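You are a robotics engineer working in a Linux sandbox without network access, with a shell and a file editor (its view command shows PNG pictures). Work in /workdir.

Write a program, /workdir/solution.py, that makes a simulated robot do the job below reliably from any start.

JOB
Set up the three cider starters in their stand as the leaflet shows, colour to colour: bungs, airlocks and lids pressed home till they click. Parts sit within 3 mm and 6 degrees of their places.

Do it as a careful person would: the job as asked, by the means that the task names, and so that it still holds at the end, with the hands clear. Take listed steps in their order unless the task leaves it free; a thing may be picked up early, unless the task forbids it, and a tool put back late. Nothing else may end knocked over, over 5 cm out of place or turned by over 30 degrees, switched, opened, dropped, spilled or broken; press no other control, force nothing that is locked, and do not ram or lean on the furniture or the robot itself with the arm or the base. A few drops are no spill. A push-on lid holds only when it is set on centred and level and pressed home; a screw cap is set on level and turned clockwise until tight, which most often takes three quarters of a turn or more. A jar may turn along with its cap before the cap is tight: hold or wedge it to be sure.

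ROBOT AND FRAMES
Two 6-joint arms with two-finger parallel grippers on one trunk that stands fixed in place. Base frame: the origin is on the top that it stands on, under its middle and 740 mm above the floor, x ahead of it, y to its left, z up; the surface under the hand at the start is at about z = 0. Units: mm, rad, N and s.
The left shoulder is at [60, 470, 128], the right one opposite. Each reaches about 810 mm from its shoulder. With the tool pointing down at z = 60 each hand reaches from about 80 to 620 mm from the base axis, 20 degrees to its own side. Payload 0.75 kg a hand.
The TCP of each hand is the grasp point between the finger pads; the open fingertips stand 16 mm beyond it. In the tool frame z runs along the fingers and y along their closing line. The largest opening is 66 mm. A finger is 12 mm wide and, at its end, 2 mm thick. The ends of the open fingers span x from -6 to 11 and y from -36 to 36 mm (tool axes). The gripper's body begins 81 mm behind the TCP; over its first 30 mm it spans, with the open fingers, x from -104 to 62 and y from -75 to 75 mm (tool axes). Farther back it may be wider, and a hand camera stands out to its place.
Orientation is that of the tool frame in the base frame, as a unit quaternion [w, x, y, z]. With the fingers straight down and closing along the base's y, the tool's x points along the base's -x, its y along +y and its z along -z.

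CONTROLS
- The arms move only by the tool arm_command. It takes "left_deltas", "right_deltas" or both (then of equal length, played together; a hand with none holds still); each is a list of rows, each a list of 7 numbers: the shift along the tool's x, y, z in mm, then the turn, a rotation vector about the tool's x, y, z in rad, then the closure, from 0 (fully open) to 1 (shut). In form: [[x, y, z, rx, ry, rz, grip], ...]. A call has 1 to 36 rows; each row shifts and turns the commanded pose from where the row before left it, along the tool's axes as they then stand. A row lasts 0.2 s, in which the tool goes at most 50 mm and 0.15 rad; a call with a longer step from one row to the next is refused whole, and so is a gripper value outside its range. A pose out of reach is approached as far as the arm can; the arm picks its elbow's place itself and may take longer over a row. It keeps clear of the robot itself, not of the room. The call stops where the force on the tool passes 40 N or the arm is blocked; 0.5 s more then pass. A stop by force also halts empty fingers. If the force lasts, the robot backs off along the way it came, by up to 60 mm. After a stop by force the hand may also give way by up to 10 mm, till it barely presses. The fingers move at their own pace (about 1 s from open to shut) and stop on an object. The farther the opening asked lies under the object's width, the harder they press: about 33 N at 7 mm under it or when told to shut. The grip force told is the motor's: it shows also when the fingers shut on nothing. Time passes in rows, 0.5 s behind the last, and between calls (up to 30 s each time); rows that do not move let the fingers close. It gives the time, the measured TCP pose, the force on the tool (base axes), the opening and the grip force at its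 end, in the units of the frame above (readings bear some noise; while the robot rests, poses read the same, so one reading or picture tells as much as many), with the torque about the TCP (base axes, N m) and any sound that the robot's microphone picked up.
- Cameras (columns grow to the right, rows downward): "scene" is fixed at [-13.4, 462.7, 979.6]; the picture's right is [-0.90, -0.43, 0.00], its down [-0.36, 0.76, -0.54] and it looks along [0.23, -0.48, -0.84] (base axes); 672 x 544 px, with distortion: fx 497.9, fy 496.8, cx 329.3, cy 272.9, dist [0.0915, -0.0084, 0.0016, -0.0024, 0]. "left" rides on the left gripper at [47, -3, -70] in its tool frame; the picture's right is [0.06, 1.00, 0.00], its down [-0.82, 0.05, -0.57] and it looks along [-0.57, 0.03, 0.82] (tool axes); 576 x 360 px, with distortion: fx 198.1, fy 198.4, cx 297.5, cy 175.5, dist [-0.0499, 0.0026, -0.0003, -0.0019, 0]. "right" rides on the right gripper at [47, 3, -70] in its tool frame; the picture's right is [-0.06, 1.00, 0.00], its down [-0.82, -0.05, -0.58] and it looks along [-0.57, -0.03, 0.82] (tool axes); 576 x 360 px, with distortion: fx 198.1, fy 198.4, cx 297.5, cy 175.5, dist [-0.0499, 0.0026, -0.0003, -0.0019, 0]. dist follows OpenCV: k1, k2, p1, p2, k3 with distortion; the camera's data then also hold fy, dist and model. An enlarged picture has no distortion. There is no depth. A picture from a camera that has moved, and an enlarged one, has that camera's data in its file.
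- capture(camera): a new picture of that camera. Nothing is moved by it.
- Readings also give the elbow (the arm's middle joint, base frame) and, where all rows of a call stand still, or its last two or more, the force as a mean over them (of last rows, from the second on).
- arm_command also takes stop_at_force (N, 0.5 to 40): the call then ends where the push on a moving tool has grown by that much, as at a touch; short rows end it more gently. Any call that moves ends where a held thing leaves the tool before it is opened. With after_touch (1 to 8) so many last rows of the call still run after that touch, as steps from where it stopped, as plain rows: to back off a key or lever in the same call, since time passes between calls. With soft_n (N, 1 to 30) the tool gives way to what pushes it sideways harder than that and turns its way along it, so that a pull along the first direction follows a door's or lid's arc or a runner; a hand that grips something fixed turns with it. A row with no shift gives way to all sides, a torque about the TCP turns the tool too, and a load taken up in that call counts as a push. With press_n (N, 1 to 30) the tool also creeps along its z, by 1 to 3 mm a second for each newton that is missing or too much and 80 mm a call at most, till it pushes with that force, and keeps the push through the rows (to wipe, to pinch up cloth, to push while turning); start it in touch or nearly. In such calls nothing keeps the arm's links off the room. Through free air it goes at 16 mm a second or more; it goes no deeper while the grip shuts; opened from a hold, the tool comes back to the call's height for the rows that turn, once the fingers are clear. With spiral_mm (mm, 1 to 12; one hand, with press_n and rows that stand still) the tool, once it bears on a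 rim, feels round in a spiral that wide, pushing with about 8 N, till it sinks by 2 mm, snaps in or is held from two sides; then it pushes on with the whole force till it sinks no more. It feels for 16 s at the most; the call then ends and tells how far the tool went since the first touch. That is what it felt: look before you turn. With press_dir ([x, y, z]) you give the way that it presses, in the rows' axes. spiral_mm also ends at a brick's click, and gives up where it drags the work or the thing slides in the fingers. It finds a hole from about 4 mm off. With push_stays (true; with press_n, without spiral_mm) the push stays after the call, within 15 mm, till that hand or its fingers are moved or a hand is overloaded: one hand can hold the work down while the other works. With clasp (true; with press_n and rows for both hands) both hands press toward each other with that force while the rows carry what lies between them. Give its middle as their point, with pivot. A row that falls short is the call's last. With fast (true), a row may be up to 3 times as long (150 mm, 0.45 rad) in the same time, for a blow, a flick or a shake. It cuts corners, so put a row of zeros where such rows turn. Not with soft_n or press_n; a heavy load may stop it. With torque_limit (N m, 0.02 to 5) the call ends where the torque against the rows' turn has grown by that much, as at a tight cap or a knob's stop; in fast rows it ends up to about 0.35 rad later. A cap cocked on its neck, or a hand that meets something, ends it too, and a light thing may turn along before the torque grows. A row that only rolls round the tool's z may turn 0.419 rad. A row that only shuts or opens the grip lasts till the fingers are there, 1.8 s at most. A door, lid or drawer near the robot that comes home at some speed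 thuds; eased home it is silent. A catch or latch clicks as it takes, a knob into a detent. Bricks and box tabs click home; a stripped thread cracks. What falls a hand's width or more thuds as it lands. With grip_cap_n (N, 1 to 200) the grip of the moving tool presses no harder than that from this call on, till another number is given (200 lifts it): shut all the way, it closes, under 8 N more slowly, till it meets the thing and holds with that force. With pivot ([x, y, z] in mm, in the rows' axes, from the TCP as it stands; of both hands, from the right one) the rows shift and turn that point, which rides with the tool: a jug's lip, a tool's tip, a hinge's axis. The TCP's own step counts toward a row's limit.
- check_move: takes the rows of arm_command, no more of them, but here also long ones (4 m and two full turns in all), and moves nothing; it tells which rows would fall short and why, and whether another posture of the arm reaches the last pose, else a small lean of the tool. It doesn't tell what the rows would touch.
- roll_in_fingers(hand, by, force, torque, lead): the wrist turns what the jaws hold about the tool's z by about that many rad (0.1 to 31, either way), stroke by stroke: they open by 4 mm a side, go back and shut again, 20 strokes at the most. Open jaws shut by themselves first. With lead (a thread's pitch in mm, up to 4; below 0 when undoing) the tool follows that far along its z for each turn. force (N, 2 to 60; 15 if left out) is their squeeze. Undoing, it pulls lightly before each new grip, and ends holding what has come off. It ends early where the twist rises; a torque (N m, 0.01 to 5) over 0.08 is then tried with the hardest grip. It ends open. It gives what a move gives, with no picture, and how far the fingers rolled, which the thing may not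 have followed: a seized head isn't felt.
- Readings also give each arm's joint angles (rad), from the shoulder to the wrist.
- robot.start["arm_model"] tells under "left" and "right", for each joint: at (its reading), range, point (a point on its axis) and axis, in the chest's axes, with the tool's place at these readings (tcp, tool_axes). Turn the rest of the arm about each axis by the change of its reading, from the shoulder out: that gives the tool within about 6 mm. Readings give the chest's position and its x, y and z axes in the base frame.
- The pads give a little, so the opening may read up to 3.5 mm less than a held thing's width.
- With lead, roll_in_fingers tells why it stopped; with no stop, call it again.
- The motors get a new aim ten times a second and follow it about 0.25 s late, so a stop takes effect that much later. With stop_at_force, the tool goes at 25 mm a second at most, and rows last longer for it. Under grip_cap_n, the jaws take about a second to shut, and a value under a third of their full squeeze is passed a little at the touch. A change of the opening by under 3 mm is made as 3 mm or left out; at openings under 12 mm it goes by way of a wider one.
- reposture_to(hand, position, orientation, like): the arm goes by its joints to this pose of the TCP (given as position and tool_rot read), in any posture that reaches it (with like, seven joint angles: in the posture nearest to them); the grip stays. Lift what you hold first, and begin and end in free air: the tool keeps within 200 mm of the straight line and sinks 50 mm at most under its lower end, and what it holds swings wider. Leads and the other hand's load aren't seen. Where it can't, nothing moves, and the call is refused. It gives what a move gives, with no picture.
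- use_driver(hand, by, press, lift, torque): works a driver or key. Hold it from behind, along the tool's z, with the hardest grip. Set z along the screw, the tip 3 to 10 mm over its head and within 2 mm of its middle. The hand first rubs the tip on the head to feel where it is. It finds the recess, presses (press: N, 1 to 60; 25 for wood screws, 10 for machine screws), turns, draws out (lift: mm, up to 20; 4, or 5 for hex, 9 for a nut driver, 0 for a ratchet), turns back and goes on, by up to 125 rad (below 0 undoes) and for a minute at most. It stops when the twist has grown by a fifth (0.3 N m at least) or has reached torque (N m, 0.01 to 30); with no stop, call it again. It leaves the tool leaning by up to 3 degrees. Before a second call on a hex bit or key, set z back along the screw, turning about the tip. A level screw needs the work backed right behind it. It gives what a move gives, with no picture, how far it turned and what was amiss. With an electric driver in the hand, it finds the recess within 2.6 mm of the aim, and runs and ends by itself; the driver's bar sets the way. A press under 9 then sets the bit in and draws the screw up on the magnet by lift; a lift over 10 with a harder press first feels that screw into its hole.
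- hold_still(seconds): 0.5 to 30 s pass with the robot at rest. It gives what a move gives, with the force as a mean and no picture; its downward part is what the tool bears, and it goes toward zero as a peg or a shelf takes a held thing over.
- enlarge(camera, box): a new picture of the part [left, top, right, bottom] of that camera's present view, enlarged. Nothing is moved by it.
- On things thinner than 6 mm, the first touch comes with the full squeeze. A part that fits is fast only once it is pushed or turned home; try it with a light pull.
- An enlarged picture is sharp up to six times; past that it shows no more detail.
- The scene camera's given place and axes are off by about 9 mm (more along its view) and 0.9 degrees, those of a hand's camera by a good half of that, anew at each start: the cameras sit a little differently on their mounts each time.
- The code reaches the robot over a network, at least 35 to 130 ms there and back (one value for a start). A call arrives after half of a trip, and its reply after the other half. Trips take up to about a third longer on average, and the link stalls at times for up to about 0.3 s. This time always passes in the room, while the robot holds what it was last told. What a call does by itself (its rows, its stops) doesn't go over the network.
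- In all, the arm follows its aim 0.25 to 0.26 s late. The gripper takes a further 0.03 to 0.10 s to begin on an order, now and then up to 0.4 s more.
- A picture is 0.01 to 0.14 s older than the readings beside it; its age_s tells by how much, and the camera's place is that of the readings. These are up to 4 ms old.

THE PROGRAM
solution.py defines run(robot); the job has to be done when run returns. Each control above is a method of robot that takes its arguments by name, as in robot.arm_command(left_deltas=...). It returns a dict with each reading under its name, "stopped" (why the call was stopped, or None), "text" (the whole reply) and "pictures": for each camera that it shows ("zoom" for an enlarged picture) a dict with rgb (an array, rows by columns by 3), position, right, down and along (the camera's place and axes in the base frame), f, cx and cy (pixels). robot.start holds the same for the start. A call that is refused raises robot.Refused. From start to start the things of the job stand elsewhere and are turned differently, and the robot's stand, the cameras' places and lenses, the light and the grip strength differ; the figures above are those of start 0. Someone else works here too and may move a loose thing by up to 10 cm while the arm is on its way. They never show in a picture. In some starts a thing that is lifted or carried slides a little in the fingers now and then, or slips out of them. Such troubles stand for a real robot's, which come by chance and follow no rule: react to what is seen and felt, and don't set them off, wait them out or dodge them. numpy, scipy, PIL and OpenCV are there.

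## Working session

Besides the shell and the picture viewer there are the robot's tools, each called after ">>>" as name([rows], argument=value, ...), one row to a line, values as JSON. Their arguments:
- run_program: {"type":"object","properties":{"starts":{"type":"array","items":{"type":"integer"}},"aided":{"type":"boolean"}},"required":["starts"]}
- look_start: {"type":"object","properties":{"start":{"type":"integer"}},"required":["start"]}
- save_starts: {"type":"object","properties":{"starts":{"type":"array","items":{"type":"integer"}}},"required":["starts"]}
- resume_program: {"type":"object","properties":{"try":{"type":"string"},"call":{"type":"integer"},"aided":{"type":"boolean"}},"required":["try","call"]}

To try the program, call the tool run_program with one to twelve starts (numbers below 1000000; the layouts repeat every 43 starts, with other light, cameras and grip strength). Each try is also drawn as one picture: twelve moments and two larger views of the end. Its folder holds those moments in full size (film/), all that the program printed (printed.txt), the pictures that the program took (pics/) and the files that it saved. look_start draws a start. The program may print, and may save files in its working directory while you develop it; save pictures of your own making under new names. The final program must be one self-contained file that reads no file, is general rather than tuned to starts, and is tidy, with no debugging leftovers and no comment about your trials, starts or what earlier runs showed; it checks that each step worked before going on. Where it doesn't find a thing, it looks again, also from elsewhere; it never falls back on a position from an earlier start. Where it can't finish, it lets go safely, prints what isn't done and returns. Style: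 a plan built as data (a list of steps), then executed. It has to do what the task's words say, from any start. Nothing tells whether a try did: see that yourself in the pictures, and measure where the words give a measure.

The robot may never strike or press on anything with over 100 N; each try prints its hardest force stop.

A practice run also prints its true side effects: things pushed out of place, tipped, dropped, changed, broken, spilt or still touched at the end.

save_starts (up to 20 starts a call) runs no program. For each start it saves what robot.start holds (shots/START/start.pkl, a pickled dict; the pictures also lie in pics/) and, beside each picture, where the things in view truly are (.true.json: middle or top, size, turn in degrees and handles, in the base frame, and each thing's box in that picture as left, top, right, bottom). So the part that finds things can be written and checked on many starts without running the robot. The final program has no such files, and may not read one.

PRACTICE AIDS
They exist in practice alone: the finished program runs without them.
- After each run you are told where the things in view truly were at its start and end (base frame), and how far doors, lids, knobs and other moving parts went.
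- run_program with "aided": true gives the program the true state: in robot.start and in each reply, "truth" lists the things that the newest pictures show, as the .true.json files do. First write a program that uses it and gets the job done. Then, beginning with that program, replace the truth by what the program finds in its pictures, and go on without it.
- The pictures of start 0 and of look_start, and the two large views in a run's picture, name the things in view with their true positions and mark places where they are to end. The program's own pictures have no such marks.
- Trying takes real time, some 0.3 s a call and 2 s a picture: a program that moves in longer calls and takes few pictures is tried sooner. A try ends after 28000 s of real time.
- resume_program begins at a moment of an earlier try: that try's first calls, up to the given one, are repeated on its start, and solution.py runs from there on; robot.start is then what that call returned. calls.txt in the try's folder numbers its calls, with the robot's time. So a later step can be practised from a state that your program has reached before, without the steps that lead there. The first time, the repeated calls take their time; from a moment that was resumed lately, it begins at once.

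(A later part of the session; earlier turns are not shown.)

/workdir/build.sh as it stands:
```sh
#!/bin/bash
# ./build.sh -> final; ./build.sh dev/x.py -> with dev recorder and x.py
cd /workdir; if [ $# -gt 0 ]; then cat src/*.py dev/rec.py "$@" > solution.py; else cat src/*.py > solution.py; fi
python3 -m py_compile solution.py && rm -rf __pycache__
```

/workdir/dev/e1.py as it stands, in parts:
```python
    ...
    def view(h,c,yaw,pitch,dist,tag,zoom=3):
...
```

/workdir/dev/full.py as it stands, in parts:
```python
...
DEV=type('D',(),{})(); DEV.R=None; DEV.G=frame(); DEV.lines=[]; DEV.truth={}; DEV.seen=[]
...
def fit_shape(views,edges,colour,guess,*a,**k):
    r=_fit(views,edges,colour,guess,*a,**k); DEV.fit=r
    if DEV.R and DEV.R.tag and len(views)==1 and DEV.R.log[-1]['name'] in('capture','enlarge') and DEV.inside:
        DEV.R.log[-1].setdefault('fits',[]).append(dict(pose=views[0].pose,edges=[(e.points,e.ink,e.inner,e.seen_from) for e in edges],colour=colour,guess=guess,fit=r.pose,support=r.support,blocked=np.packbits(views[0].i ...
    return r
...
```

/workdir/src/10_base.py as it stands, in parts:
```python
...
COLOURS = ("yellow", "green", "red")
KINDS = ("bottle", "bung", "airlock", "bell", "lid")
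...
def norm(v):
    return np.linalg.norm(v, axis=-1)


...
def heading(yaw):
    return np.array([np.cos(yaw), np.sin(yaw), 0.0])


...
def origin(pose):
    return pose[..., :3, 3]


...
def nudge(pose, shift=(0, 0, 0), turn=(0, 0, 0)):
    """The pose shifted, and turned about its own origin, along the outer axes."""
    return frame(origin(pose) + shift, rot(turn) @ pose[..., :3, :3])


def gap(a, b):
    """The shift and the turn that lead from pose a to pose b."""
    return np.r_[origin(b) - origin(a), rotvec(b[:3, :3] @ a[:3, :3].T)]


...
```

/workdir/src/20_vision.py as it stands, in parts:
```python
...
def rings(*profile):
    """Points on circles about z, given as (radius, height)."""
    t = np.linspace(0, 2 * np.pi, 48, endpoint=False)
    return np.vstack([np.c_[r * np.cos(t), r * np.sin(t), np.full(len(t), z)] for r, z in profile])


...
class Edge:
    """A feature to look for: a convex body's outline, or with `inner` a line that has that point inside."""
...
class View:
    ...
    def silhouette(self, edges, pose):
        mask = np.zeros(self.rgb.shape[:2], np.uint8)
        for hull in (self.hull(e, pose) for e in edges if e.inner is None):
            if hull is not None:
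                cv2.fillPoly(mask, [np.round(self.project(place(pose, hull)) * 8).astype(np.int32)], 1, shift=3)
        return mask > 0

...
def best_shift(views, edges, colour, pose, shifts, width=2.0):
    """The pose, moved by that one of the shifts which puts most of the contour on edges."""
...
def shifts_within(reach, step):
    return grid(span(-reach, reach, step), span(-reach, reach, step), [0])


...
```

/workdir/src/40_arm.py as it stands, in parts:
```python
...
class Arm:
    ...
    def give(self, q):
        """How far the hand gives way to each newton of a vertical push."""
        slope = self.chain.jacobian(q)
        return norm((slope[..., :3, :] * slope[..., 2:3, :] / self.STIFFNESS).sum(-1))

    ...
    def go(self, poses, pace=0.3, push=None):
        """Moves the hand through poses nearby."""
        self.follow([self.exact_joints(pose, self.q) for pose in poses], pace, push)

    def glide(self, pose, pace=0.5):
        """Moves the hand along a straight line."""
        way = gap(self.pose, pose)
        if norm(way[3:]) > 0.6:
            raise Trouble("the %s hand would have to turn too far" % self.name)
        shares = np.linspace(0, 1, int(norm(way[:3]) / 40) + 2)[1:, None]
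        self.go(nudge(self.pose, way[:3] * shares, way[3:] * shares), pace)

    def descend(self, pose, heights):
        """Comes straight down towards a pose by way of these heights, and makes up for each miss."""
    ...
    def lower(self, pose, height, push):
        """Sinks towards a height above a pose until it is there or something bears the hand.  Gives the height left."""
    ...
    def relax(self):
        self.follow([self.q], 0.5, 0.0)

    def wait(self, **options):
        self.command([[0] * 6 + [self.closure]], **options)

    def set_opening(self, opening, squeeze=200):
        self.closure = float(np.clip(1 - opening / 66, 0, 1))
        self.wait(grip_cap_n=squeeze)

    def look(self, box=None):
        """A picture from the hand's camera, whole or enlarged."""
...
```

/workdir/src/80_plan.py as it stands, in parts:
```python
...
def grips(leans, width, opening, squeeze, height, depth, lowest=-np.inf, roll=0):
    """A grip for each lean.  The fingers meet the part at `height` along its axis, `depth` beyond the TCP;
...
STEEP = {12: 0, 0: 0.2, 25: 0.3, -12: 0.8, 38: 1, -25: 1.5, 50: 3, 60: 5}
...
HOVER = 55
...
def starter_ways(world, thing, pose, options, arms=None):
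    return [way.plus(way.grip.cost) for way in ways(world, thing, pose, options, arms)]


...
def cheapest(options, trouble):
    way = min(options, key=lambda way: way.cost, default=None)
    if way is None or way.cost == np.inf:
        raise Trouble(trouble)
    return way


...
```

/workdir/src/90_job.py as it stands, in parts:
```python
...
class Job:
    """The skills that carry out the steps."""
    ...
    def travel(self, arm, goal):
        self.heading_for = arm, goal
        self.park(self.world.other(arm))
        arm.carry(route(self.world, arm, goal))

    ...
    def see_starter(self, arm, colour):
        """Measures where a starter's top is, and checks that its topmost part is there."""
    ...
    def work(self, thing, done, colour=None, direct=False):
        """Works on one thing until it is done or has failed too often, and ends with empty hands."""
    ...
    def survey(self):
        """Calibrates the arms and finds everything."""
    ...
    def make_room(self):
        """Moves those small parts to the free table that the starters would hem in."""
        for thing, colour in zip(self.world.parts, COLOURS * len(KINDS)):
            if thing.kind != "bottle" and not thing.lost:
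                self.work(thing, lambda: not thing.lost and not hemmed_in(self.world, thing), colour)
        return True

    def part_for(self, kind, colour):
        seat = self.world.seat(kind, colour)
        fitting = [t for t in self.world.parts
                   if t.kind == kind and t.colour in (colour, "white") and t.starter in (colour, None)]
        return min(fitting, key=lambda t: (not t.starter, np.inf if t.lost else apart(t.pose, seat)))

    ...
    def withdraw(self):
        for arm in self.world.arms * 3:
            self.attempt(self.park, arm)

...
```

View /tmp/m.png

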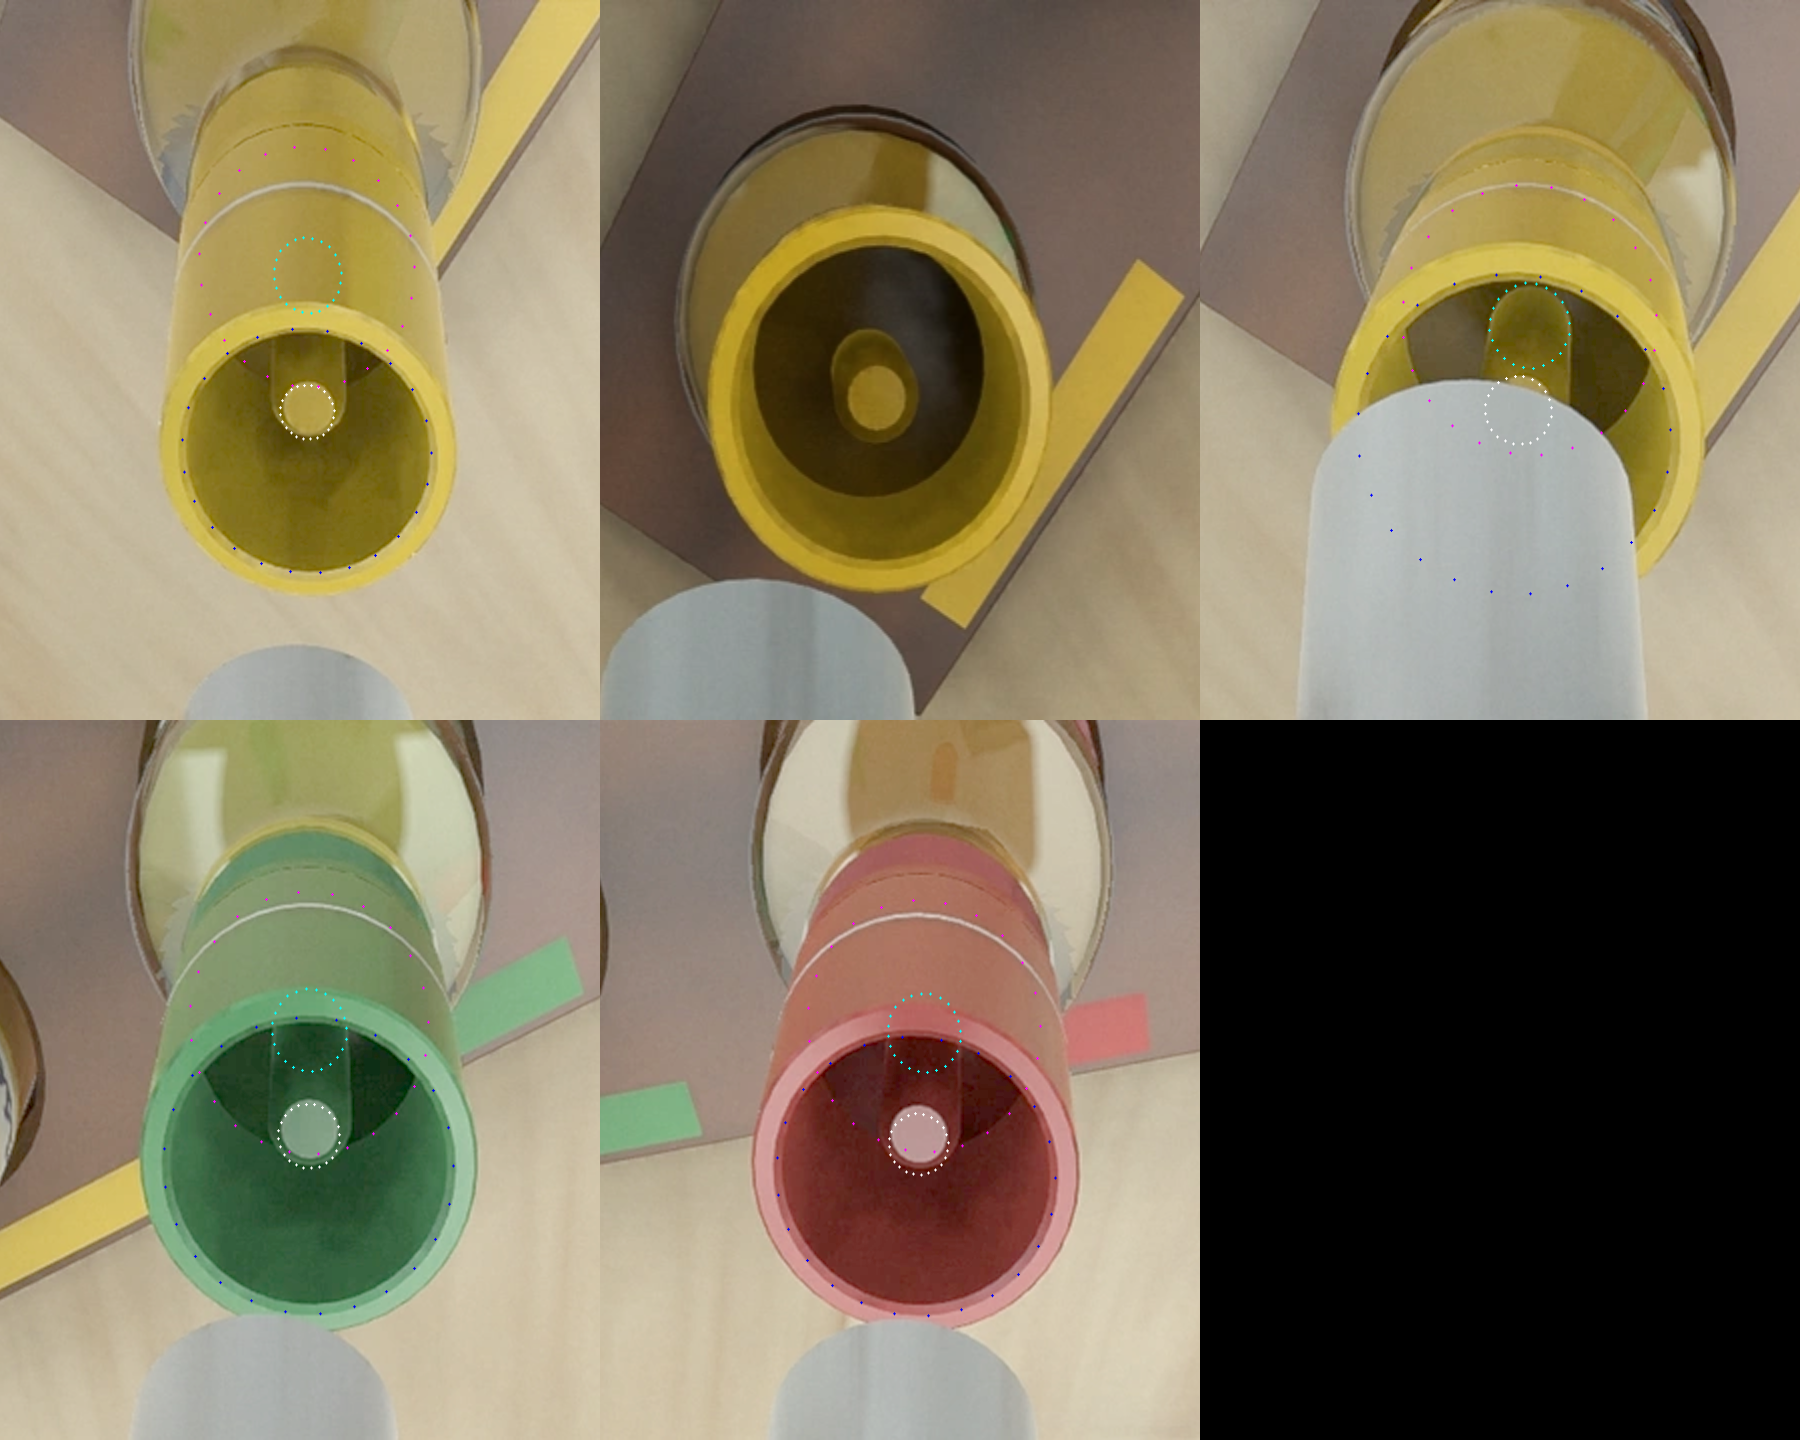

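```bash
cd /workdir && sed -n 200,356p src/70_world.py; cat src/60_room.py; cat dev/sub.py
```

```text
                  for key, found in finds(views, 0.55).items() for group in clusters(found, 15)]
        for weight, (kind, colour), group in sorted(groups, key=lambda g: -g[0]):
            thing, pose = self.missing(kind, colour), resting(kind, group[0][2].pose)
            if thing and weight > 0.08 and not self.taken(kind, pose):
                fit = fit_shape([f[1] for f in group], OUTLINES[kind], colour, pose, self.ON_TABLE, (3, 2))
                thing.found(resting(kind, fit.pose))

    # Keeping track of things

    def standing(self):
        """The things that have a place and are not in a hand."""
        held = [arm.held for arm in self.arms]
        return [t for t in self.fixtures + self.parts if t.pose is not None and t not in held]

    def taken(self, kind, pose, margin=5):
        """Whether something is known to be where a thing seems to be, other than what it may have pushed away."""
        light = KINDS[1:] if kind == "bottle" else ()
        others = [t for t in self.standing() if not t.lost and t.kind not in ("leaflet", *light)]
        return any(distance(t.kind, t.pose, origin(pose)) < margin for t in others)

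    def pushed_away(self, thing):
        """The loose parts that cannot be where they were, since this thing is there now."""
        return [t for t in self.parts if t is not thing and not t.lost and not t.starter
                and distance(thing.kind, thing.pose, place(t.pose, surface(t.kind))).min() < -4]

    def notice_moves(self, view):
        """Follows the loose small parts that a view shows at new places, and gives them."""
        moved = []
        seen = [(kind, colour, fit) for score, kind, colour, fit in small_parts(view)
                if score > 0.75 and norm(view.local(origin(fit.pose))) < 300]
        for kind, colour, fit in seen:
            gone = [t for t in self.standing() if (t.kind, t.colour) == (kind, colour) and not t.starter and not t.fell
                    and apart(t.pose, fit.pose) < 130 and all(apart(t.pose, other.pose) > 12 for _, _, other in seen)]
            if gone and not self.taken(kind, fit.pose):
                moved.append(min(gone, key=lambda t: apart(t.pose, fit.pose)))
                moved[-1].found(resting(kind, fit.pose))
        return moved

    def lookouts(self, thing):
        """Where to look for a lost thing from, as (arm, joint readings); those facing its last place come first."""
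        found = []
        for arm in self.arms:
            for spot in np.vstack([self.scattered(1) for _ in range(4)]):
                q = self.station(arm, *spot)
                if arm.chain.room(q) > 0.1 and self.clearance(arm, q, 66) > 25:
                    cost = self.random.random() * (1 + 150 * len(self.mishaps))
                    if thing.pose is not None:
                        local = origin(inverse(arm.camera_pose(q)) @ thing.pose)
                        cost += norm(local) + 500 * norm(unit(local) - unit(np.array([0, -0.35, 1])))
                    found.append((cost, arm, q))
        return [f[1:] for f in sorted(found, key=lambda f: f[0])[:12]]

    def suspects(self, view, thing):
        """The pixels that show a lost part's colour and nothing known, the nearest to its last place first."""
        ink = view.ink["juice" if thing.kind == "bottle" else thing.colour].copy()
        for kind, pose in self.obstacles():
            ink[cv2.dilate(np.uint8(view.silhouette(bodies(kind), pose)), np.ones((5, 5))) > 0] = 0
        back, left, right = self.walls
        found = [(0 if thing.pose is None else apart(thing.pose, frame(spot)), middle)
                 for _, middle, spot, area in patches(view, ink)
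                 if 120 < area < 9000 and TABLE[0][0] < spot[0] < back and right < spot[1] < left]
        return [middle for _, middle in sorted(found, key=lambda f: f[0])[:3]]

    def drop(self, arm):
        """Notes that a part has left the hand: into a starter that was waiting for it, or to somewhere unknown."""
        thing, pose, arm.held = arm.held, arm.pose @ arm.in_hand, None
        for colour in COLOURS:
            waiting = thing.colour in (colour, "white") and len(self.starter(colour)) == KINDS.index(thing.kind)
            if waiting and apart(pose, self.seat(thing.kind, colour)) < 12:
                thing.starter, thing.pose, thing.doubted = colour, self.seat(thing.kind, colour), True
        if not thing.starter:
            thing.pose, thing.lost, thing.fell = resting(thing.kind, pose), True, True

    # The starters

    def move_stand(self, pose):
        self.stand.found(pose)
        for colour, x in SOCKETS.items():
            self.move_starter(colour, place(pose, np.array([[x, 4, -16]]))[0])

    def move_starter(self, colour, foot):
        self.feet[colour] = foot
        for thing in self.starter(colour):
            thing.pose = self.seat(thing.kind, colour)

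    def starter(self, colour):
        """The parts that sit in one socket, from the bottom up."""
        return [thing for thing in self.parts if thing.starter == colour]

    def seat(self, kind, colour):
        return frame(self.feet[colour] + FITTINGS[kind].height * Z)

    def goal(self, kind, colour):
        return nudge(self.seat(kind, colour), FITTINGS[kind].let_go * Z)

    @contextmanager
    def imagine(self, kind, colours):
        """For a while, takes the earlier steps as done, and this one for these colours."""
        self.imagined = [(k, self.seat(k, colour)) for k in KINDS[:KINDS.index(kind) + 1]
                         for colour in (colours if k == kind else COLOURS)]
        yield
        self.imagined = []

    # Clearance

    def obstacles(self, ignore=()):
        found = self.imagined + self.body
        for thing in self.standing():
            if thing is self.leaflet:
                found += [("leaflet", thing.pose @ frame(rotation=rot(LEAFLET_LEAN * Y))),
                          ("prop", thing.pose @ frame(85 * X))]
            elif thing is self.stand and thing.lost:
                found.append(("lost stand", thing.pose))
            elif not thing.lost and thing not in ignore:
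                found.append((thing.kind, thing.pose))
        return found

    def room_for(self, points, radii, ignore=()):
        """The least distance of each set of balls from the walls and the things, up to 60 mm."""
        x, y, z = np.moveaxis(points, -1, 0)
        low_walls = np.maximum(np.minimum(self.walls[0] - x, y - self.walls[2]), z - self.WALL_HEIGHT)
        room = np.minimum(np.minimum(low_walls, self.walls[1] - y) + 10, 60.0 + radii)
        for kind, pose in self.obstacles(ignore):
            size = max(norm(np.array(size)) + abs(height) for size, height in SOLIDS[kind])
            near = (abs(x - pose[0, 3]) < size + 70) & (abs(y - pose[1, 3]) < size + 70) & (z < pose[2, 3] + size + 70)
            room[near] = np.minimum(room[near], distance(kind, pose, points[near]))
        return (room - radii).min(-1)

    def clearance(self, arm, q, opening, ignore=()):
        """How clear of the table and the things an arm is at the joint readings q."""
        points, radii = arm_balls(arm, q, opening)
        height = (points[..., 2] - radii).min(-1)
        return np.minimum.reduce([self.room_for(points, radii, ignore), 3.5 * height, height + 5])

    def body_room(self, arm, q, opening):
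        """How clear of the robot's own body an arm is by its uncalibrated readings, which the robot goes by."""
        points, radii = arm_balls(arm, q, opening, 0 * arm.errors)
        return np.min([(distance(kind, pose, points) - radii).min(-1) for kind, pose in self.body], 0)

    def travel_room(self, arm, q):
        """How clear an arm and its load are, also of the other arm; below zero where a bottle would tip."""
        room = self.clearance(arm, q, arm.opening)
        other = self.other(arm)
        (points, radii), (far, sizes) = ((p[..., -len(HAND_BALLS) - 7::2, :], r[-len(HAND_BALLS) - 7::2])
                                         for p, r in (arm_balls(arm, q, 0), arm_balls(other, other.q, 0)))
        room = np.minimum(room, (norm(points[..., None, :] - far) - radii[:, None] - sizes).min((-1, -2)) - 60)
        if arm.held:
            pose = arm.true_pose(q) @ arm.in_hand
            points = place(pose, surface(arm.held.kind))
            room = np.minimum.reduce([room, self.room_for(points, 0), points[..., 2].min(-1)])
            if arm.held.kind == "bottle":
                room[tilt(pose) > max(0.25, 1.2 * tilt(arm.pose @ arm.in_hand))] = -100
        return room

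    def misgivings(self, arm, q):
        """A cost for joint readings near those of a try that went wrong."""
        return sum(2 * ramp(-abs(q - at).max(-1), -0.6, -0.2) for who, at in self.mishaps if who is arm)


# --------------------------------------------------------------- clearance

def balls(points, radius):
    return np.c_[points, np.full(len(points), radius)]


def finger_balls(opening):
    z = np.array([16, 9, 1, -9, -20, -33, -47, -61, -75])
    back, front, thick = (np.interp(-z, [-16, 20, 60], v) for v in ([-2.3, -15.2, -20], [7.7, 15, 20], [1.5, 17.6, 32]))
    ridges = (back, 0 * z), (front, 0 * z), (back, thick / 3), (front, thick), ((back + front) / 2, thick)
    points = np.vstack([np.c_[x, y + opening / 2, z] for x, y in ridges])
    return balls(np.r_[points, points * [1, -1, 1]], 0)


# The hand's body and camera, and the forearm and upper arm by their share of the link: balls with a margin.
HAND_BALLS = np.vstack([
    balls(grid([-17, 17], span(-66, 66, 22), [-94]), 17),
    balls(grid([48], [-9, 9], [-70, -90]), 19),
    balls(grid([-82, -55], [-12, 12], [-113, -130]), 26),
    balls(grid([-91], [-9, 9], [-95]), 19),
    balls(grid([-15, 15], [-15, 15], [-115, -140]), 30),
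    balls(grid([0], [0], [-170, -200]), 40),
])
# Solids of each kind: (half sizes of a box, or radius and half height of a cylinder; height of the middle).
SOLIDS = {
    "stand": [((150, 48, 16), 0)], "lost stand": [((250, 150, 16), 0)], "holder": [((85, 22, 13), 0)],
    "bottle": [((28, 44), -17), ((23, 4), 31), ((17, 13), 48)],
    "bung": [((16.5, 7), 6), ((11.7, 6), -7)], "airlock": [((17, 23), 10), ((4, 10), -23)],
    "bell": [((11, 17), 0)], "lid": [((20.5, 5.5), 0)],
    "mast": [((56, 40), 40), ((38, 600), 600)], "base": [((112, 10), 10), ((76, 50), 50), ((90, 45), 140)],
    "leaflet": [((3, 212, 145), 143)], "prop": [((60, 212, 60), 60)],
}


def surface(kind):
    """Points on a part's surface, in its own frame."""
    profile = [(radius, z + h) for (radius, half), z in SOLIDS[kind]
               for h in np.linspace(-half, half, 2 + int(half / 15))]
    return rings(*profile)[::4]


def bodies(kind):
    """The outlines of a thing's solids."""
    return [Edge(z * Z + (grid(*np.outer(size, [-1, 1])) if len(size) == 3 else rings((size[0], -size[1]), size)))
            for size, z in SOLIDS[kind]]


def distance(kind, pose, points):
    """The distance of points from a thing's surface; below zero inside."""
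    local, least = (points - origin(pose)) @ pose[:3, :3], np.inf
    for size, z in SOLIDS[kind]:
        flat = abs(local - z * Z)
        over = (flat if len(size) == 3 else np.stack([norm(flat[..., :2]), flat[..., 2]], -1)) - size
        least = np.minimum(least, norm(np.maximum(over, 0)) + np.minimum(over.max(-1), 0))
    return least


def arm_balls(arm, q, opening, errors=None):
    """Balls (x, y, z, radius) that cover an arm at the joint readings q."""
    pose = arm.true_pose(q, errors)
    elbow, wrist = np.moveaxis(arm.chain.links(q)[2][..., 2:4, None, :], -3, 0)
    share = np.linspace(0, 1, 7)[:, None]
    hand = np.vstack([finger_balls(opening), HAND_BALLS])
    points = np.concatenate([place(pose, hand[:, :3]), elbow + share * (wrist - elbow)], -2)
    return points, np.r_[hand[:, 3], [50] * len(share)]
def sub(path,a,b,n=1):
    path='/workdir/'+(path if '/' in path else [f for f in ('src/'+x for x in __import__('os').listdir('/workdir/src')) if path in f][0])
    s=open(path).read(); assert s.count(a)>=1,(path,a); open(path,'w').write(s.replace(a,b) if n==0 else s.replace(a,b,n))
```

```bash
cd /workdir && cat > dev/drag.py <<'EOF'

# ---- experiment: one starter up to its bell, then strokes on the bell's top
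BELL_TOP = [Edge(rings((10.75, 181.3)), "white")]
def bell_offset(view, foot):
    view.ink["blocked"][~view.silhouette([Edge(rings((13.7, 190)))], foot)] = 255
    start = best_shift([view], BELL_TOP, None, foot, shifts_within(3.5, 0.5))
    fit = fit_shape([view], BELL_TOP, None, foot, [3, 3, 0.01, 1e-4, 1e-4, 1e-4], (5, 3, 2), start)
    return (origin(fit.pose) - origin(foot)) * [1, 1, 0], fit
_b2 = bell_showing
def bell_showing(v, f):
    r = _b2(v, f); DEV.off, DEV.offfit = bell_offset(v, f); return r
STROKES = grips(STEEP, 0, 0, 0, height=29, depth=16, lowest=29)
def stroke(job, arm, thing, way, shift, push, pace):
    hand = nudge(thing.pose @ way.hand, -12 * Z - shift / 2)
    arm.descend(hand, (30, 14, 4))
    left = arm.lower(hand, -4, push); p0 = arm.pose
    arm.go([nudge(arm.pose, shift)], 0.3, push); p1 = arm.pose
    arm.relax(); p2 = arm.pose
    arm.go([nudge(arm.pose, 4 * Z)], pace); p3 = arm.pose
    arm.go([nudge(arm.pose, 10 * Z)], 0.3)
    arm.glide(nudge(hand, (HOVER + 12) * Z)); arm.wait()
    return 'left %.1f at %s moved %s %s %s' % (left, gap(hand, p0)[:2].round(1), *(gap(p0, p)[:3].round(1) for p in (p1, p2, p3)))
def strokes(job, thing, n=14):
    world = job.world; rng = np.random.default_rng(1)
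    way = cheapest(starter_ways(world, thing, thing.pose, STROKES), 'no way'); arm = way.arm; arm.grip = way.grip
    arm.set_opening(0); job.travel(arm, way.above); arm.look(); thing.home = False
    job.see_starter(arm, thing.starter); print('lean', way.grip.lean, arm.name, 'at', origin(arm.pose).round(0), 'give', arm.give(arm.q).round(2))
    for k in range(n):
        before = DEV.off; push = (1, 2.5)[k // 2 % 2]
        target = 0 * X if norm(before) > 1.8 else 3 * heading(rng.uniform(0, 6.28))
        s = stroke(job, arm, thing, way, target - before, push, 0.05)
        job.see_starter(arm, thing.starter)
        print('push', push, 'want', (target - before)[:2].round(1), 'got', (DEV.off - before)[:2].round(1), 'now %.1f' % norm(DEV.off), s, '%.2f %.2f' % (DEV.offfit.support, DEV.offfit.in_sight))
def save_job(job):
    arms = job.world.arms
    for a in arms: a.robot = None
    s, job.world.sightings = job.world.sightings, []
    pickle.dump(dict(arms=[{k: v for k, v in a.__dict__.items() if k in ('errors', 'closure', 'lead', 'mount', 'opening', 'q')} for a in arms],
                     things=[dict(t.__dict__) for t in job.world.fixtures + job.world.parts], feet=job.world.feet, walls=job.world.walls, G=DEV.G, n=len(DEV.R.log)), open('state.pkl', 'wb'))
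    for a in arms: a.robot = DEV.R
def _run(robot):
    job = Job(robot); job.survey(); job.make_room()
    colour = COLOURS[int(abs(robot.start['left_position'][0]) * 10) % 3]
    for kind in KINDS[:4]:
        thing = job.part_for(kind, colour)
        job.work(thing, lambda: thing.home, colour, True)
        if not thing.home: return print('failed', thing)
    job.world.arms[0].wait(); save_job(job); print(colour, 'state at call', len(DEV.R.log))
    strokes(job, thing)
    job.withdraw()
EOF
./build.sh dev/full.py dev/drag.py
```

```text
(no output)
```

>>> run_program(starts=[43,46,50,53], aided=true)

```text
start 43: the program ran to its end; ended at 534 s after 473 calls; force stops 0; side effects: none; picture: runs/029_start43/film.png
truly, at the start (base frame, mm): bottle stand middle [218.0, -155.0, 16.0], turned -159.0 degrees; yellow starter bottle middle [405.0, 260.0, 61.0], turned -155.0 degrees; float bell middle [454.0, -4.0, 17.0], turned -93.0 degrees; green starter bottle middle [469.0, 162.0, 61.0], turned -68.0 degrees; float bell middle [337.0, -383.0, 17.0], turned 102.0 degrees; red starter bottle middle [89.0, 295.0, 61.0], turned -153.0 degrees; float bell middle [258.0, -553.0, 17.0], turned -107.0 degrees; yellow bung middle [410.0, 55.0, 13.0], turned -137.0 degrees; yellow airlock middle [484.0, -462.0, 17.0], turned 35.0 degrees; yellow airlock lid middle [245.0, -493.0, 6.0], turned -7.0 degrees; green bung middle [219.0, 162.0, 13.0], turned 51.0 degrees; green airlock middle [436.0, -223.0, 17.0], turned -120.0 degrees; green airlock lid middle [260.0, -310.0, 6.0], turned 55.0 degrees; red bung middle [246.0, 93.0, 13.0], turned -117.0 degrees; red airlock middle [269.0, -421.0, 17.0], turned -20.0 degrees; red airlock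 lid middle [137.0, -338.0, 6.0], turned -44.0 degrees
truly, at the end (base frame, mm): bottle stand middle [218.0, -155.0, 16.0], turned -159.0 degrees; yellow starter bottle middle [307.0, -123.0, 69.0], turned 146.0 degrees; float bell middle [308.0, -121.0, 165.0], turned -71.0 degrees; green starter bottle middle [469.0, 162.0, 61.0], turned -68.0 degrees; float bell middle [337.0, -383.0, 17.0], turned 102.0 degrees; red starter bottle middle [89.0, 295.0, 61.0], turned -153.0 degrees; float bell middle [258.0, -553.0, 17.0], turned -107.0 degrees; yellow bung middle [307.0, -123.0, 131.0], turned -136.0 degrees; yellow airlock middle [307.0, -123.0, 157.0], turned -92.0 degrees; yellow airlock lid middle [245.0, -493.0, 6.0], turned -7.0 degrees; green bung middle [219.0, 162.0, 13.0], turned 51.0 degrees; green airlock middle [436.0, -223.0, 17.0], turned -120.0 degrees; green airlock lid middle [260.0, -310.0, 6.0], turned 55.0 degrees; red bung middle [246.0, 93.0, 13.0], turned -117.0 degrees; red airlock middle [269.0, -421.0, 17.0], turned -20.0 degrees; red airlock lid middle [137.0, -338.0, 6.0], turned -44.0 degrees
gauge [-5.4 -1.7] -0.29 err [0.4 0.4 0.8 0.3 0.4 0.7 0.8 0.9 0.6 0.5 0.6 1.3 0.8 0.6 0.3 0.8]  [] walls [ 736.  624. -828.] holder [ 396. -396.] leaflet [544. -92.]
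Trouble: the bell is not where it was
yellow state at call 290
lean 12 right at [ 312. -117.  266.] give 1.17
push 1 want [1.7 1.6] got [1.2 1.3] now 0.6 left -0.1 at [1.2 0.7] moved [0.7 0.8 0.4] [0.6 0.8 0.6] [0.6 0.8 2.9] 1.00 0.86
push 1 want [-2.5  0. ] got [0.1 0.2] now 0.4 left -1.6 at [1.6 0.8] moved [-0.7 -0.2 -0.1] [-0.8 -0.4 -0.2] [-0.7 -0.3  4.9] 1.00 0.90
push 2.5 want [ 3.3 -0.8] got [ 0.4 -0. ] now 0.1 left -1.2 at [-0.5 -0.3] moved [ 1.8 -0.6  0.4] [ 2.2 -0.5  0.6] [ 3.2 -0.9  1.2] 1.00 0.95
push 2.5 want [1.9 2.5] got [0.5 0.6] now 0.7 left -1.0 at [1.  0.6] moved [0.9 1.4 0.3] [0.8 1.2 0.3] [0.9 1.3 0.3] 0.96 1.00
push 1 want [ 2.4 -1.4] got [ 0.4 -0.1] now 1.0 left -0.5 at [-0.1  1.4] moved [ 1.1 -0.7  0.4] [ 1.1 -1.2  0.4] [ 0.9 -1.8  2.1] 1.00 1.00
push 1 want [-2.1  2.4] got [-0.3  1.1] now 1.6 left -1.0 at [1.4 1. ] moved [-0.7  0.8  0.4] [-0.5  1.4  0.4] [-0.6  1.8  3.2] 1.00 1.00
push 2.5 want [-3.3 -0.1] got [0.5 0.1] now 2.0 left -1.0 at [0.4 0. ] moved [-3.  -0.2  0.7] [-3.1 -0.3  0.8] [-3.6 -0.2  1.3] 1.00 1.00
push 2.5 want [-1.2 -1.6] got [-0.1 -0.1] now 1.9 left -1.0 at [-0.4 -0.2] moved [-0.4 -0.5  0. ] [-1.2 -1.4  0.7] [-1.6 -1.1  5.5] 1.00 1.00
push 1 want [-1.1 -1.5] got [0.1 0.4] now 2.3 left -0.4 at [-0.3  1.5] moved [-0.8 -0.8  0. ] [-1.2 -0.8  0. ] [-1.9 -2.2  1.4] 0.97 1.00
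push 1 want [-1.2 -2. ] got [-0.  -0.2] now 2.1 left -0.5 at [0.3 0.2] moved [-0.9 -1.7 -0.5] [-1.  -1.8 -0.4] [-1.1 -2.6  1.1] 1.00 1.00
push 2.5 want [-1.2 -1.8] got [-0.3  0.2] now 2.1 left -1.7 at [ 0.7 -0.2] moved [-0.4 -0.1 -0.2] [-0.2  0.1  2.8] [ 1.1  1.3 10.6] 0.98 1.00
push 2.5 want [-0.9 -1.9] got [0.5 0.1] now 2.5 left -0.8 at [1.5 0. ] moved [-1.4 -1.9 -0.2] [-1.4 -2.1 -0.1] [-1.5 -2.   2.8] 0.98 1.00
push 1 want [-1.5 -2. ] got [-0.4 -0.3] now 2.0 left -0.5 at [1.6 1.5] moved [-1.  -1.2 -0.3] [-1.1 -1.1 -0.2] [-1.3 -1.1  2.8] 0.98 1.00
push 1 want [-1.1 -1.7] got [-0.2  0.3] now 2.1 left -1.5 at [0.5 0.7] moved [-2.1 -2.4  0.2] [-2.1 -2.7  0.3] [-2.8 -3.3  2.4] 0.99 1.00
calls 473 t 534.2

start 46: the program ran to its end; ended at 504 s after 433 calls; force stops 0; side effects: none; picture: runs/029_start46/film.png
truly, at the start (base frame, mm): bottle stand middle [383.0, 128.0, 16.0], turned -90.0 degrees; yellow starter bottle middle [512.0, 353.0, 61.0], turned -78.0 degrees; float bell middle [463.0, 58.0, 17.0], turned 143.0 degrees; green starter bottle middle [321.0, 586.0, 61.0], turned 124.0 degrees; float bell middle [615.0, -60.0, 17.0], turned -23.0 degrees; red starter bottle middle [599.0, 569.0, 61.0], turned -122.0 degrees; float bell middle [510.0, -177.0, 17.0], turned 35.0 degrees; yellow bung middle [89.0, 332.0, 13.0], turned -25.0 degrees; yellow airlock middle [500.0, -19.0, 17.0], turned 156.0 degrees; yellow airlock lid middle [209.0, 69.0, 6.0], turned 110.0 degrees; green bung middle [270.0, 179.0, 13.0], turned 88.0 degrees; green airlock middle [149.0, -77.0, 17.0], turned 48.0 degrees; green airlock lid middle [279.0, -188.0, 6.0], turned 108.0 degrees; red bung middle [362.0, 466.0, 13.0], turned 134.0 degrees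; red airlock middle [183.0, -163.0, 17.0], turned 166.0 degrees; red airlock lid middle [267.0, -26.0, 6.0], turned 102.0 degrees
truly, at the end (base frame, mm): bottle stand middle [383.0, 128.0, 16.0], turned -90.0 degrees; yellow starter bottle middle [512.0, 353.0, 61.0], turned -78.0 degrees; float bell middle [388.0, 31.0, 165.0], turned 172.0 degrees; green starter bottle middle [321.0, 586.0, 61.0], turned 124.0 degrees; float bell middle [615.0, -60.0, 17.0], turned -23.0 degrees; red starter bottle middle [386.0, 33.0, 69.0], turned 162.0 degrees; float bell middle [510.0, -177.0, 17.0], turned 35.0 degrees; yellow bung middle [89.0, 332.0, 13.0], turned -25.0 degrees; yellow airlock middle [500.0, -19.0, 17.0], turned 156.0 degrees; yellow airlock lid middle [209.0, 69.0, 6.0], turned 110.0 degrees; green bung middle [270.0, 179.0, 13.0], turned 88.0 degrees; green airlock middle [149.0, -77.0, 17.0], turned 48.0 degrees; green airlock lid middle [279.0, -188.0, 6.0], turned 108.0 degrees; red bung middle [386.0, 33.0, 131.0], turned 73.0 degrees; red airlock middle [386.0, 33.0, 157.0], turned -151.0 degrees; red airlock lid middle [267.0, -26.0, 6.0], turned 102.0 degrees
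gauge [-2.   1.4] 0.1 err [1.3 1.6 2.1 0.3 0.4 0.7 1.1 0.4 0.4 1.3 1.4 0.7 0.2 1.6 0.6 0.3]  [] walls [ 784.  876. -572.] holder [ 440. -152.] leaflet [580. 224.]
red state at call 246
lean 25 left at [388.  33. 270.] give 1.97
push 1 want [-0.3 -2.1] got [ 0.  -0.3] now 1.8 left -1.4 at [0.8 1.5] moved [ 0.3 -0.6  0.1] [ 0.3 -0.6  0.1] [-0.2 -0.   2.4] 1.00 0.62
push 1 want [-3.3 -2. ] got [ 0.3 -1.4] now 0.7 left -0.9 at [0.4 0.7] moved [-3.8 -1.9  0.3] [-4.7 -1.7  0.6] [-4.9 -2.3  8.3] 1.00 0.74
push 2.5 want [ 2.2 -1.3] got [-0.2 -0.2] now 0.4 left -1.3 at [-0.7  2.2] moved [-0.   0.1 -0. ] [0.2 0.  0.1] [-0.1  0.5  0.2] 1.00 0.75
push 2.5 want [1.4 2.2] got [ 0.5 -1.1] now 1.3 left -1.3 at [0.5 1.3] moved [-1.4  4.8  0.8] [-1.4  4.9  0.9] [-0.8  5.5  1. ] 1.00 1.00
push 1 want [1.9 0. ] got [ 1.3 -0.6] now 2.7 left -1.1 at [1.4 0.5] moved [ 1.6 -0.2  0.3] [ 3.9 -0.5  0.4] [ 5.2 -0.1  0.5] 1.00 1.00
push 1 want [-2.2  1.6] got [ 0.1 -0.1] now 2.9 left -0.8 at [1.4 0.8] moved [-3.   2.3  0.4] [-3.4  2.3  0.5] [-3.2  1.5  7.4] 1.00 1.00
push 2.5 want [-2.3  1.7] got [-0.2 -0.1] now 2.8 left -0.5 at [ 0.3 -0.1] moved [-3.8  4.4  0.7] [-4.4  5.3  0.8] [-5.9  5.2  0.8] 1.00 1.00
push 2.5 want [-2.1  1.8] got [-0.   0.1] now 2.7 left -0.8 at [-0.8  2.9] moved [-2.2  2.9 -0. ] [-2.7  3.   0.1] [-2.9  2.7  5.2] 1.00 1.00
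push 1 want [-2.1  1.7] got [-0.2 -0.2] now 2.7 left -1.3 at [ 0.1 -0.2] moved [-2.1  3.   0.8] [-2.8  1.8  1. ] [-3.1  1.6  3.9] 1.00 1.00
push 1 want [-1.9  1.9] got [0.2 0.1] now 2.7 left -0.9 at [ 0.3 -0.7] moved [-1.1  1.2  0. ] [-1.2  1.   0. ] [-1.6  0.7  2.1] 1.00 1.00
push 2.5 want [-2.1  1.8] got [-0.1 -0.1] now 2.8 left -0.8 at [-2.1  1. ] moved [-2.   1.7  0.4] [-2.7  2.5  0.6] [-4.3  2.   2.7] 1.00 1.00
push 2.5 want [-2.   1.9] got [-0.2  0. ] now 2.6 left -1.0 at [ 0.2 -0.7] moved [-2.2  2.6  0.1] [-2.2  2.8  0.2] [-2.3  2.   3.8] 1.00 1.00
push 1 want [-1.8  1.8] got [-0.1  0.1] now 2.5 left -1.0 at [ 0.1 -0.5] moved [-0.8  0.5 -0.2] [-0.6  0.8 -0. ] [0.  0.9 3.4] 1.00 1.00
push 1 want [-1.7  1.8] got [ 0.1 -0.2] now 2.7 left -1.3 at [0.7 0.1] moved [-0.8  0.5  0.4] [-0.7  0.9  0.6] [-0.2  0.7  7. ] 1.00 1.00
calls 433 t 504.3

start 50: the program ran to its end; ended at 543 s after 459 calls; force stops 0; side effects: none; picture: runs/029_start50/film.png
truly, at the start (base frame, mm): bottle stand middle [364.0, 39.0, 16.0], turned -88.0 degrees; yellow starter bottle middle [476.0, 218.0, 61.0], turned 89.0 degrees; float bell middle [518.0, -40.0, 17.0], turned -70.0 degrees; green starter bottle middle [497.0, 341.0, 61.0], turned -91.0 degrees; float bell middle [272.0, -420.0, 17.0], turned 46.0 degrees; red starter bottle middle [485.0, 92.0, 61.0], turned 31.0 degrees; float bell middle [252.0, -74.0, 17.0], turned 63.0 degrees; yellow bung middle [365.0, 401.0, 13.0], turned 55.0 degrees; yellow airlock middle [467.0, -23.0, 17.0], turned -97.0 degrees; yellow airlock lid middle [524.0, -286.0, 6.0], turned -30.0 degrees; green bung middle [237.0, 299.0, 13.0], turned -52.0 degrees; green airlock middle [222.0, -338.0, 17.0], turned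 105.0 degrees; green airlock lid middle [206.0, 157.0, 6.0], turned -32.0 degrees; red bung middle [526.0, 438.0, 13.0], turned -98.0 degrees; red airlock middle [476.0, -110.0, 17.0], turned 103.0 degrees; red airlock lid middle [252.0, 0.0, 6.0], turned 107.0 degrees
truly, at the end (base frame, mm): bottle stand middle [364.0, 39.0, 16.0], turned -88.0 degrees; yellow starter bottle middle [476.0, 218.0, 61.0], turned 89.0 degrees; float bell middle [518.0, -40.0, 17.0], turned -70.0 degrees; green starter bottle middle [497.0, 341.0, 61.0], turned -91.0 degrees; float bell middle [272.0, -420.0, 17.0], turned 46.0 degrees; red starter bottle middle [371.0, -54.0, 69.0], turned 17.0 degrees; float bell middle [374.0, -53.0, 165.0], turned 55.0 degrees; yellow bung middle [365.0, 401.0, 13.0], turned 55.0 degrees; yellow airlock middle [420.0, -417.0, 17.0], turned -89.0 degrees; yellow airlock lid middle [524.0, -286.0, 6.0], turned -30.0 degrees; green bung middle [237.0, 299.0, 13.0], turned -52.0 degrees; green airlock middle [222.0, -338.0, 17.0], turned 105.0 degrees; green airlock lid middle [206.0, 157.0, 6.0], turned -32.0 degrees; red bung middle [371.0, -54.0, 131.0], turned -127.0 degrees; red airlock middle [371.0, -54.0, 157.0], turned -118.0 degrees; red airlock lid middle [252.0, 0.0, 6.0], turned 107.0 degrees
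gauge [-3.6 -0.5] 0.63 err [0.6 0.6 0.9 0.5 0.8 0.5 0.4 0.6 0.5 0.7 1.  0.7 1.  0.4 0.4 0.3]  [] walls [ 784.  772. -676.] holder [ 440. -256.] leaflet [584.  24.]
red state at call 273
lean 25 right at [373. -60. 270.] give 1.92
push 1 want [-2.4  0.3] got [0.2 0.5] now 0.4 left 1.9 at [2.5 1.9] moved [-1.8  0.3  0.4] [-2.   0.2  0.5] [-3.2 -0.2  1.4] 0.95 0.71
push 1 want [ 3.3 -1. ] got [0.9 0.1] now 0.5 left 2.3 at [2.  1.4] moved [ 1.8 -1.5  0.6] [ 2.3 -1.4  0.5] [ 1.7 -2.6  3.5] 0.98 0.77
push 2.5 want [1.4 2.2] got [2.3 1.1] now 3.0 left 2.1 at [1.5 1.9] moved [-0.  -0.3  0.2] [ 0.7 -0.2  0. ] [ 0.7 -0.4  3.7] 0.99 1.00
push 2.5 want [-2.7 -1.2] got [-0.1  0. ] now 2.9 left 0.2 at [ 0.5 -0.3] moved [-3.6 -2.5  0.9] [-4.  -2.7  1. ] [-5.5 -2.7  3.7] 0.94 1.00
push 1 want [-2.6 -1.2] got [-0.   0.2] now 3.0 left 0.6 at [0.6 1.7] moved [-1.5 -1.4  0.2] [-1.4 -1.3  0.4] [-1.6 -1.   2.1] 0.96 1.00
push 1 want [-2.6 -1.5] got [-0.2 -0.1] now 2.8 left 0.5 at [0.7 1.6] moved [-2.  -2.   0.1] [-2.2 -2.   0.2] [-2.9 -2.7  0.9] 1.00 1.00
push 2.5 want [-2.4 -1.4] got [ 0.1 -0.1] now 2.8 left 0.9 at [1.  0.8] moved [-3.4 -2.5  0.5] [-3.7 -2.7  0.5] [-4.  -3.2  0.9] 1.00 1.00
push 2.5 want [-2.5 -1.3] got [-0.1  0.1] now 2.7 left 0.5 at [0.2 1.4] moved [-2.9 -1.4  0.4] [-3.3 -2.   0.6] [-5.  -1.7  3. ] 1.00 1.00
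push 1 want [-2.4 -1.4] got [ 0. -0.] now 2.7 left 0.7 at [1.8 1. ] moved [-1.2  0.2  0.3] [-1.4 -0.   0.5] [-1.2  0.4  5.9] 1.00 1.00
push 1 want [-2.4 -1.4] got [0.2 0.1] now 3.0 left 0.6 at [0.7 1.2] moved [-1.7 -1.3  0.6] [-2.4 -2.1  0.8] [-2.2 -1.5  6.9] 1.00 1.00
push 2.5 want [-2.6 -1.5] got [-0.4 -0.2] now 2.5 left 0.5 at [1.3 0.7] moved [-1.8 -1.9  0.2] [-1.9 -2.2  0.3] [-2.  -2.4  2.8] 0.99 1.00
push 2.5 want [-2.2 -1.3] got [-0.1 -0.1] now 2.4 left 0.4 at [1.5 1.2] moved [-2.2 -2.   0.4] [-2.3 -2.   0.5] [-3.  -2.1  4.5] 1.00 1.00
push 1 want [-2.1 -1.2] got [-0.2  0.2] now 2.4 left 0.5 at [1.3 0.5] moved [-1.8 -0.9  0.2] [-2.2 -0.9  0.4] [-3.4 -1.1  2.8] 1.00 1.00
push 1 want [-1.9 -1.4] got [0.2 0.5] now 2.9 left 0.3 at [-0.1  0.1] moved [-2.7 -2.1  0.7] [-3.4 -2.3  0.9] [-4.5 -3.3  1.1] 1.00 1.00
calls 459 t 543.4

start 53: the program ran to its end; ended at 481 s after 457 calls; force stops 0; side effects: none; picture: runs/029_start53/film.png
truly, at the start (base frame, mm): bottle stand middle [308.0, 69.0, 16.0], turned 179.0 degrees; yellow starter bottle middle [557.0, 329.0, 61.0], turned 89.0 degrees; float bell middle [343.0, -214.0, 17.0], turned -173.0 degrees; green starter bottle middle [263.0, 374.0, 61.0], turned -121.0 degrees; float bell middle [363.0, -274.0, 17.0], turned -43.0 degrees; red starter bottle middle [415.0, 422.0, 61.0], turned -100.0 degrees; float bell middle [176.0, -8.0, 17.0], turned -93.0 degrees; yellow bung middle [274.0, 505.0, 13.0], turned -32.0 degrees; yellow airlock middle [378.0, -396.0, 17.0], turned -115.0 degrees; yellow airlock lid middle [254.0, -204.0, 6.0], turned -36.0 degrees; green bung middle [120.0, 202.0, 13.0], turned 151.0 degrees; green airlock middle [357.0, -63.0, 17.0], turned -24.0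 degrees; green airlock lid middle [353.0, -148.0, 6.0], turned -89.0 degrees; red bung middle [219.0, 276.0, 13.0], turned 29.0 degrees; red airlock middle [312.0, -302.0, 17.0], turned -85.0 degrees; red airlock lid middle [164.0, -295.0, 6.0], turned 134.0 degrees
truly, at the end (base frame, mm): bottle stand middle [308.0, 69.0, 16.0], turned 179.0 degrees; yellow starter bottle middle [401.0, 64.0, 69.0], turned 46.0 degrees; float bell middle [343.0, -214.0, 17.0], turned -173.0 degrees; green starter bottle middle [263.0, 374.0, 61.0], turned -121.0 degrees; float bell middle [363.0, -274.0, 17.0], turned -43.0 degrees; red starter bottle middle [415.0, 422.0, 61.0], turned -100.0 degrees; float bell middle [400.0, 61.0, 165.0], turned -59.0 degrees; yellow bung middle [401.0, 64.0, 131.0], turned -96.0 degrees; yellow airlock middle [401.0, 64.0, 157.0], turned -148.0 degrees; yellow airlock lid middle [254.0, -204.0, 6.0], turned -36.0 degrees; green bung middle [120.0, 202.0, 13.0], turned 151.0 degrees; green airlock middle [357.0, -63.0, 17.0], turned -24.0 degrees; green airlock lid middle [353.0, -148.0, 6.0], turned -89.0 degrees; red bung middle [219.0, 276.0, 13.0], turned 29.0 degrees; red airlock middle [312.0, -302.0, 17.0], turned -85.0 degrees; red airlock lid middle [164.0, -295.0, 6.0], turned 134.0 degrees
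gauge [-4.7  1.8] -0.25 err [0.4 1.2 0.4 0.7 0.6 0.6 0.4 0.5 0.6 0.1 0.3 0.6 0.4 0.9 0.3 0.4]  [] walls [ 784.  772. -668.] holder [ 444. -248.] leaflet [540.  -8.]
yellow state at call 254
lean 25 left at [405.  64. 273.] give 1.89
push 1 want [-4.2 -0.2] got [-0.8 -1.3] now 1.4 left -0.5 at [ 1.5 -0.9] moved [-5.4 -0.8  0.2] [-6.5 -1.3  0.5] [-7.3 -0.9  2.2] 1.00 1.00
push 1 want [2.4 0.4] got [-0.  -0.2] now 1.6 left -0.7 at [1.9 1.6] moved [4.1 2.6 0.4] [4.2 2.6 0.4] [3.5 3.2 3.9] 1.00 1.00
push 2.5 want [1.4 3.9] got [-0.1  0.2] now 1.4 left -0.9 at [0.2 0.1] moved [-0.4  2.3  0.2] [-0.7  2.4  0.3] [-0.7  2.6  2.9] 1.00 1.00
push 2.5 want [2.5 0.4] got [0.1 0.1] now 1.3 left -0.9 at [0.1 1.5] moved [0.9 0.7 0.2] [1.  0.6 0.3] [0.7 0.6 2.6] 1.00 1.00
push 1 want [-1.5  4. ] got [-0.8 -1. ] now 2.3 left -0.5 at [ 1.  -1.3] moved [1.8 3.6 0.8] [1.9 3.8 1. ] [1.4 4.4 1.6] 0.98 1.00
push 1 want [0.4 2.2] got [0.  0.2] now 2.0 left -0.7 at [-0.1 -0.7] moved [0.7 1.  0.5] [0.2 1.  1. ] [0.5 0.3 9.4] 1.00 1.00
push 2.5 want [0.4 2. ] got [ 0.  -0.4] now 2.4 left -1.0 at [0.1 1.4] moved [0.3 2.6 0.5] [-0.1  3.7  0.3] [-0.8  4.3  0.6] 0.88 1.00
push 2.5 want [0.4 2.4] got [-0.4  0.1] now 2.4 left -1.1 at [1.  0.2] moved [2.2 3.1 0.8] [2.1 3.3 0.8] [2.2 2.8 4.7] 0.85 1.00
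push 1 want [0.8 2.3] got [ 0.  -0.2] now 2.6 left -0.8 at [1.7 0.1] moved [-0.1  1.7  0.2] [0.1 2.1 0.4] [-0.   3.3  0.3] 0.84 1.00
push 1 want [0.7 2.5] got [-0.1  0. ] now 2.6 left -0.4 at [ 1.6 -0.4] moved [0.9 1.8 0.5] [0.5 2.3 0.6] [-0.3  1.9  2. ] 0.83 1.00
push 2.5 want [0.9 2.4] got [ 0. -0.] now 2.6 left -0.7 at [-0.5 -0.6] moved [-1.6  2.4  0.1] [-0.8  2.7  0.2] [-1.   3.4  2.3] 0.80 0.93
push 2.5 want [0.9 2.4] got [ 0.1 -0. ] now 2.6 left -1.0 at [0.7 0.7] moved [0.8 2.5 0.4] [0.7 4.2 0.9] [1.1 4.6 6. ] 0.81 1.00
push 1 want [0.8 2.4] got [ 0.2 -0.2] now 2.7 left -1.3 at [-0.2 -0.2] moved [-1.5  4.3  0.9] [-1.1  4.5  1. ] [-1.1  5.5  4.1] 0.87 1.00
push 1 want [0.6 2.6] got [-0.5  0.2] now 2.6 left -0.3 at [-0.7 -0.3] moved [-0.9  1.1  1.3] [-1.1  1.1  2.1] [-1.5  0.7  6.5] 0.78 0.95
calls 457 t 480.6
```

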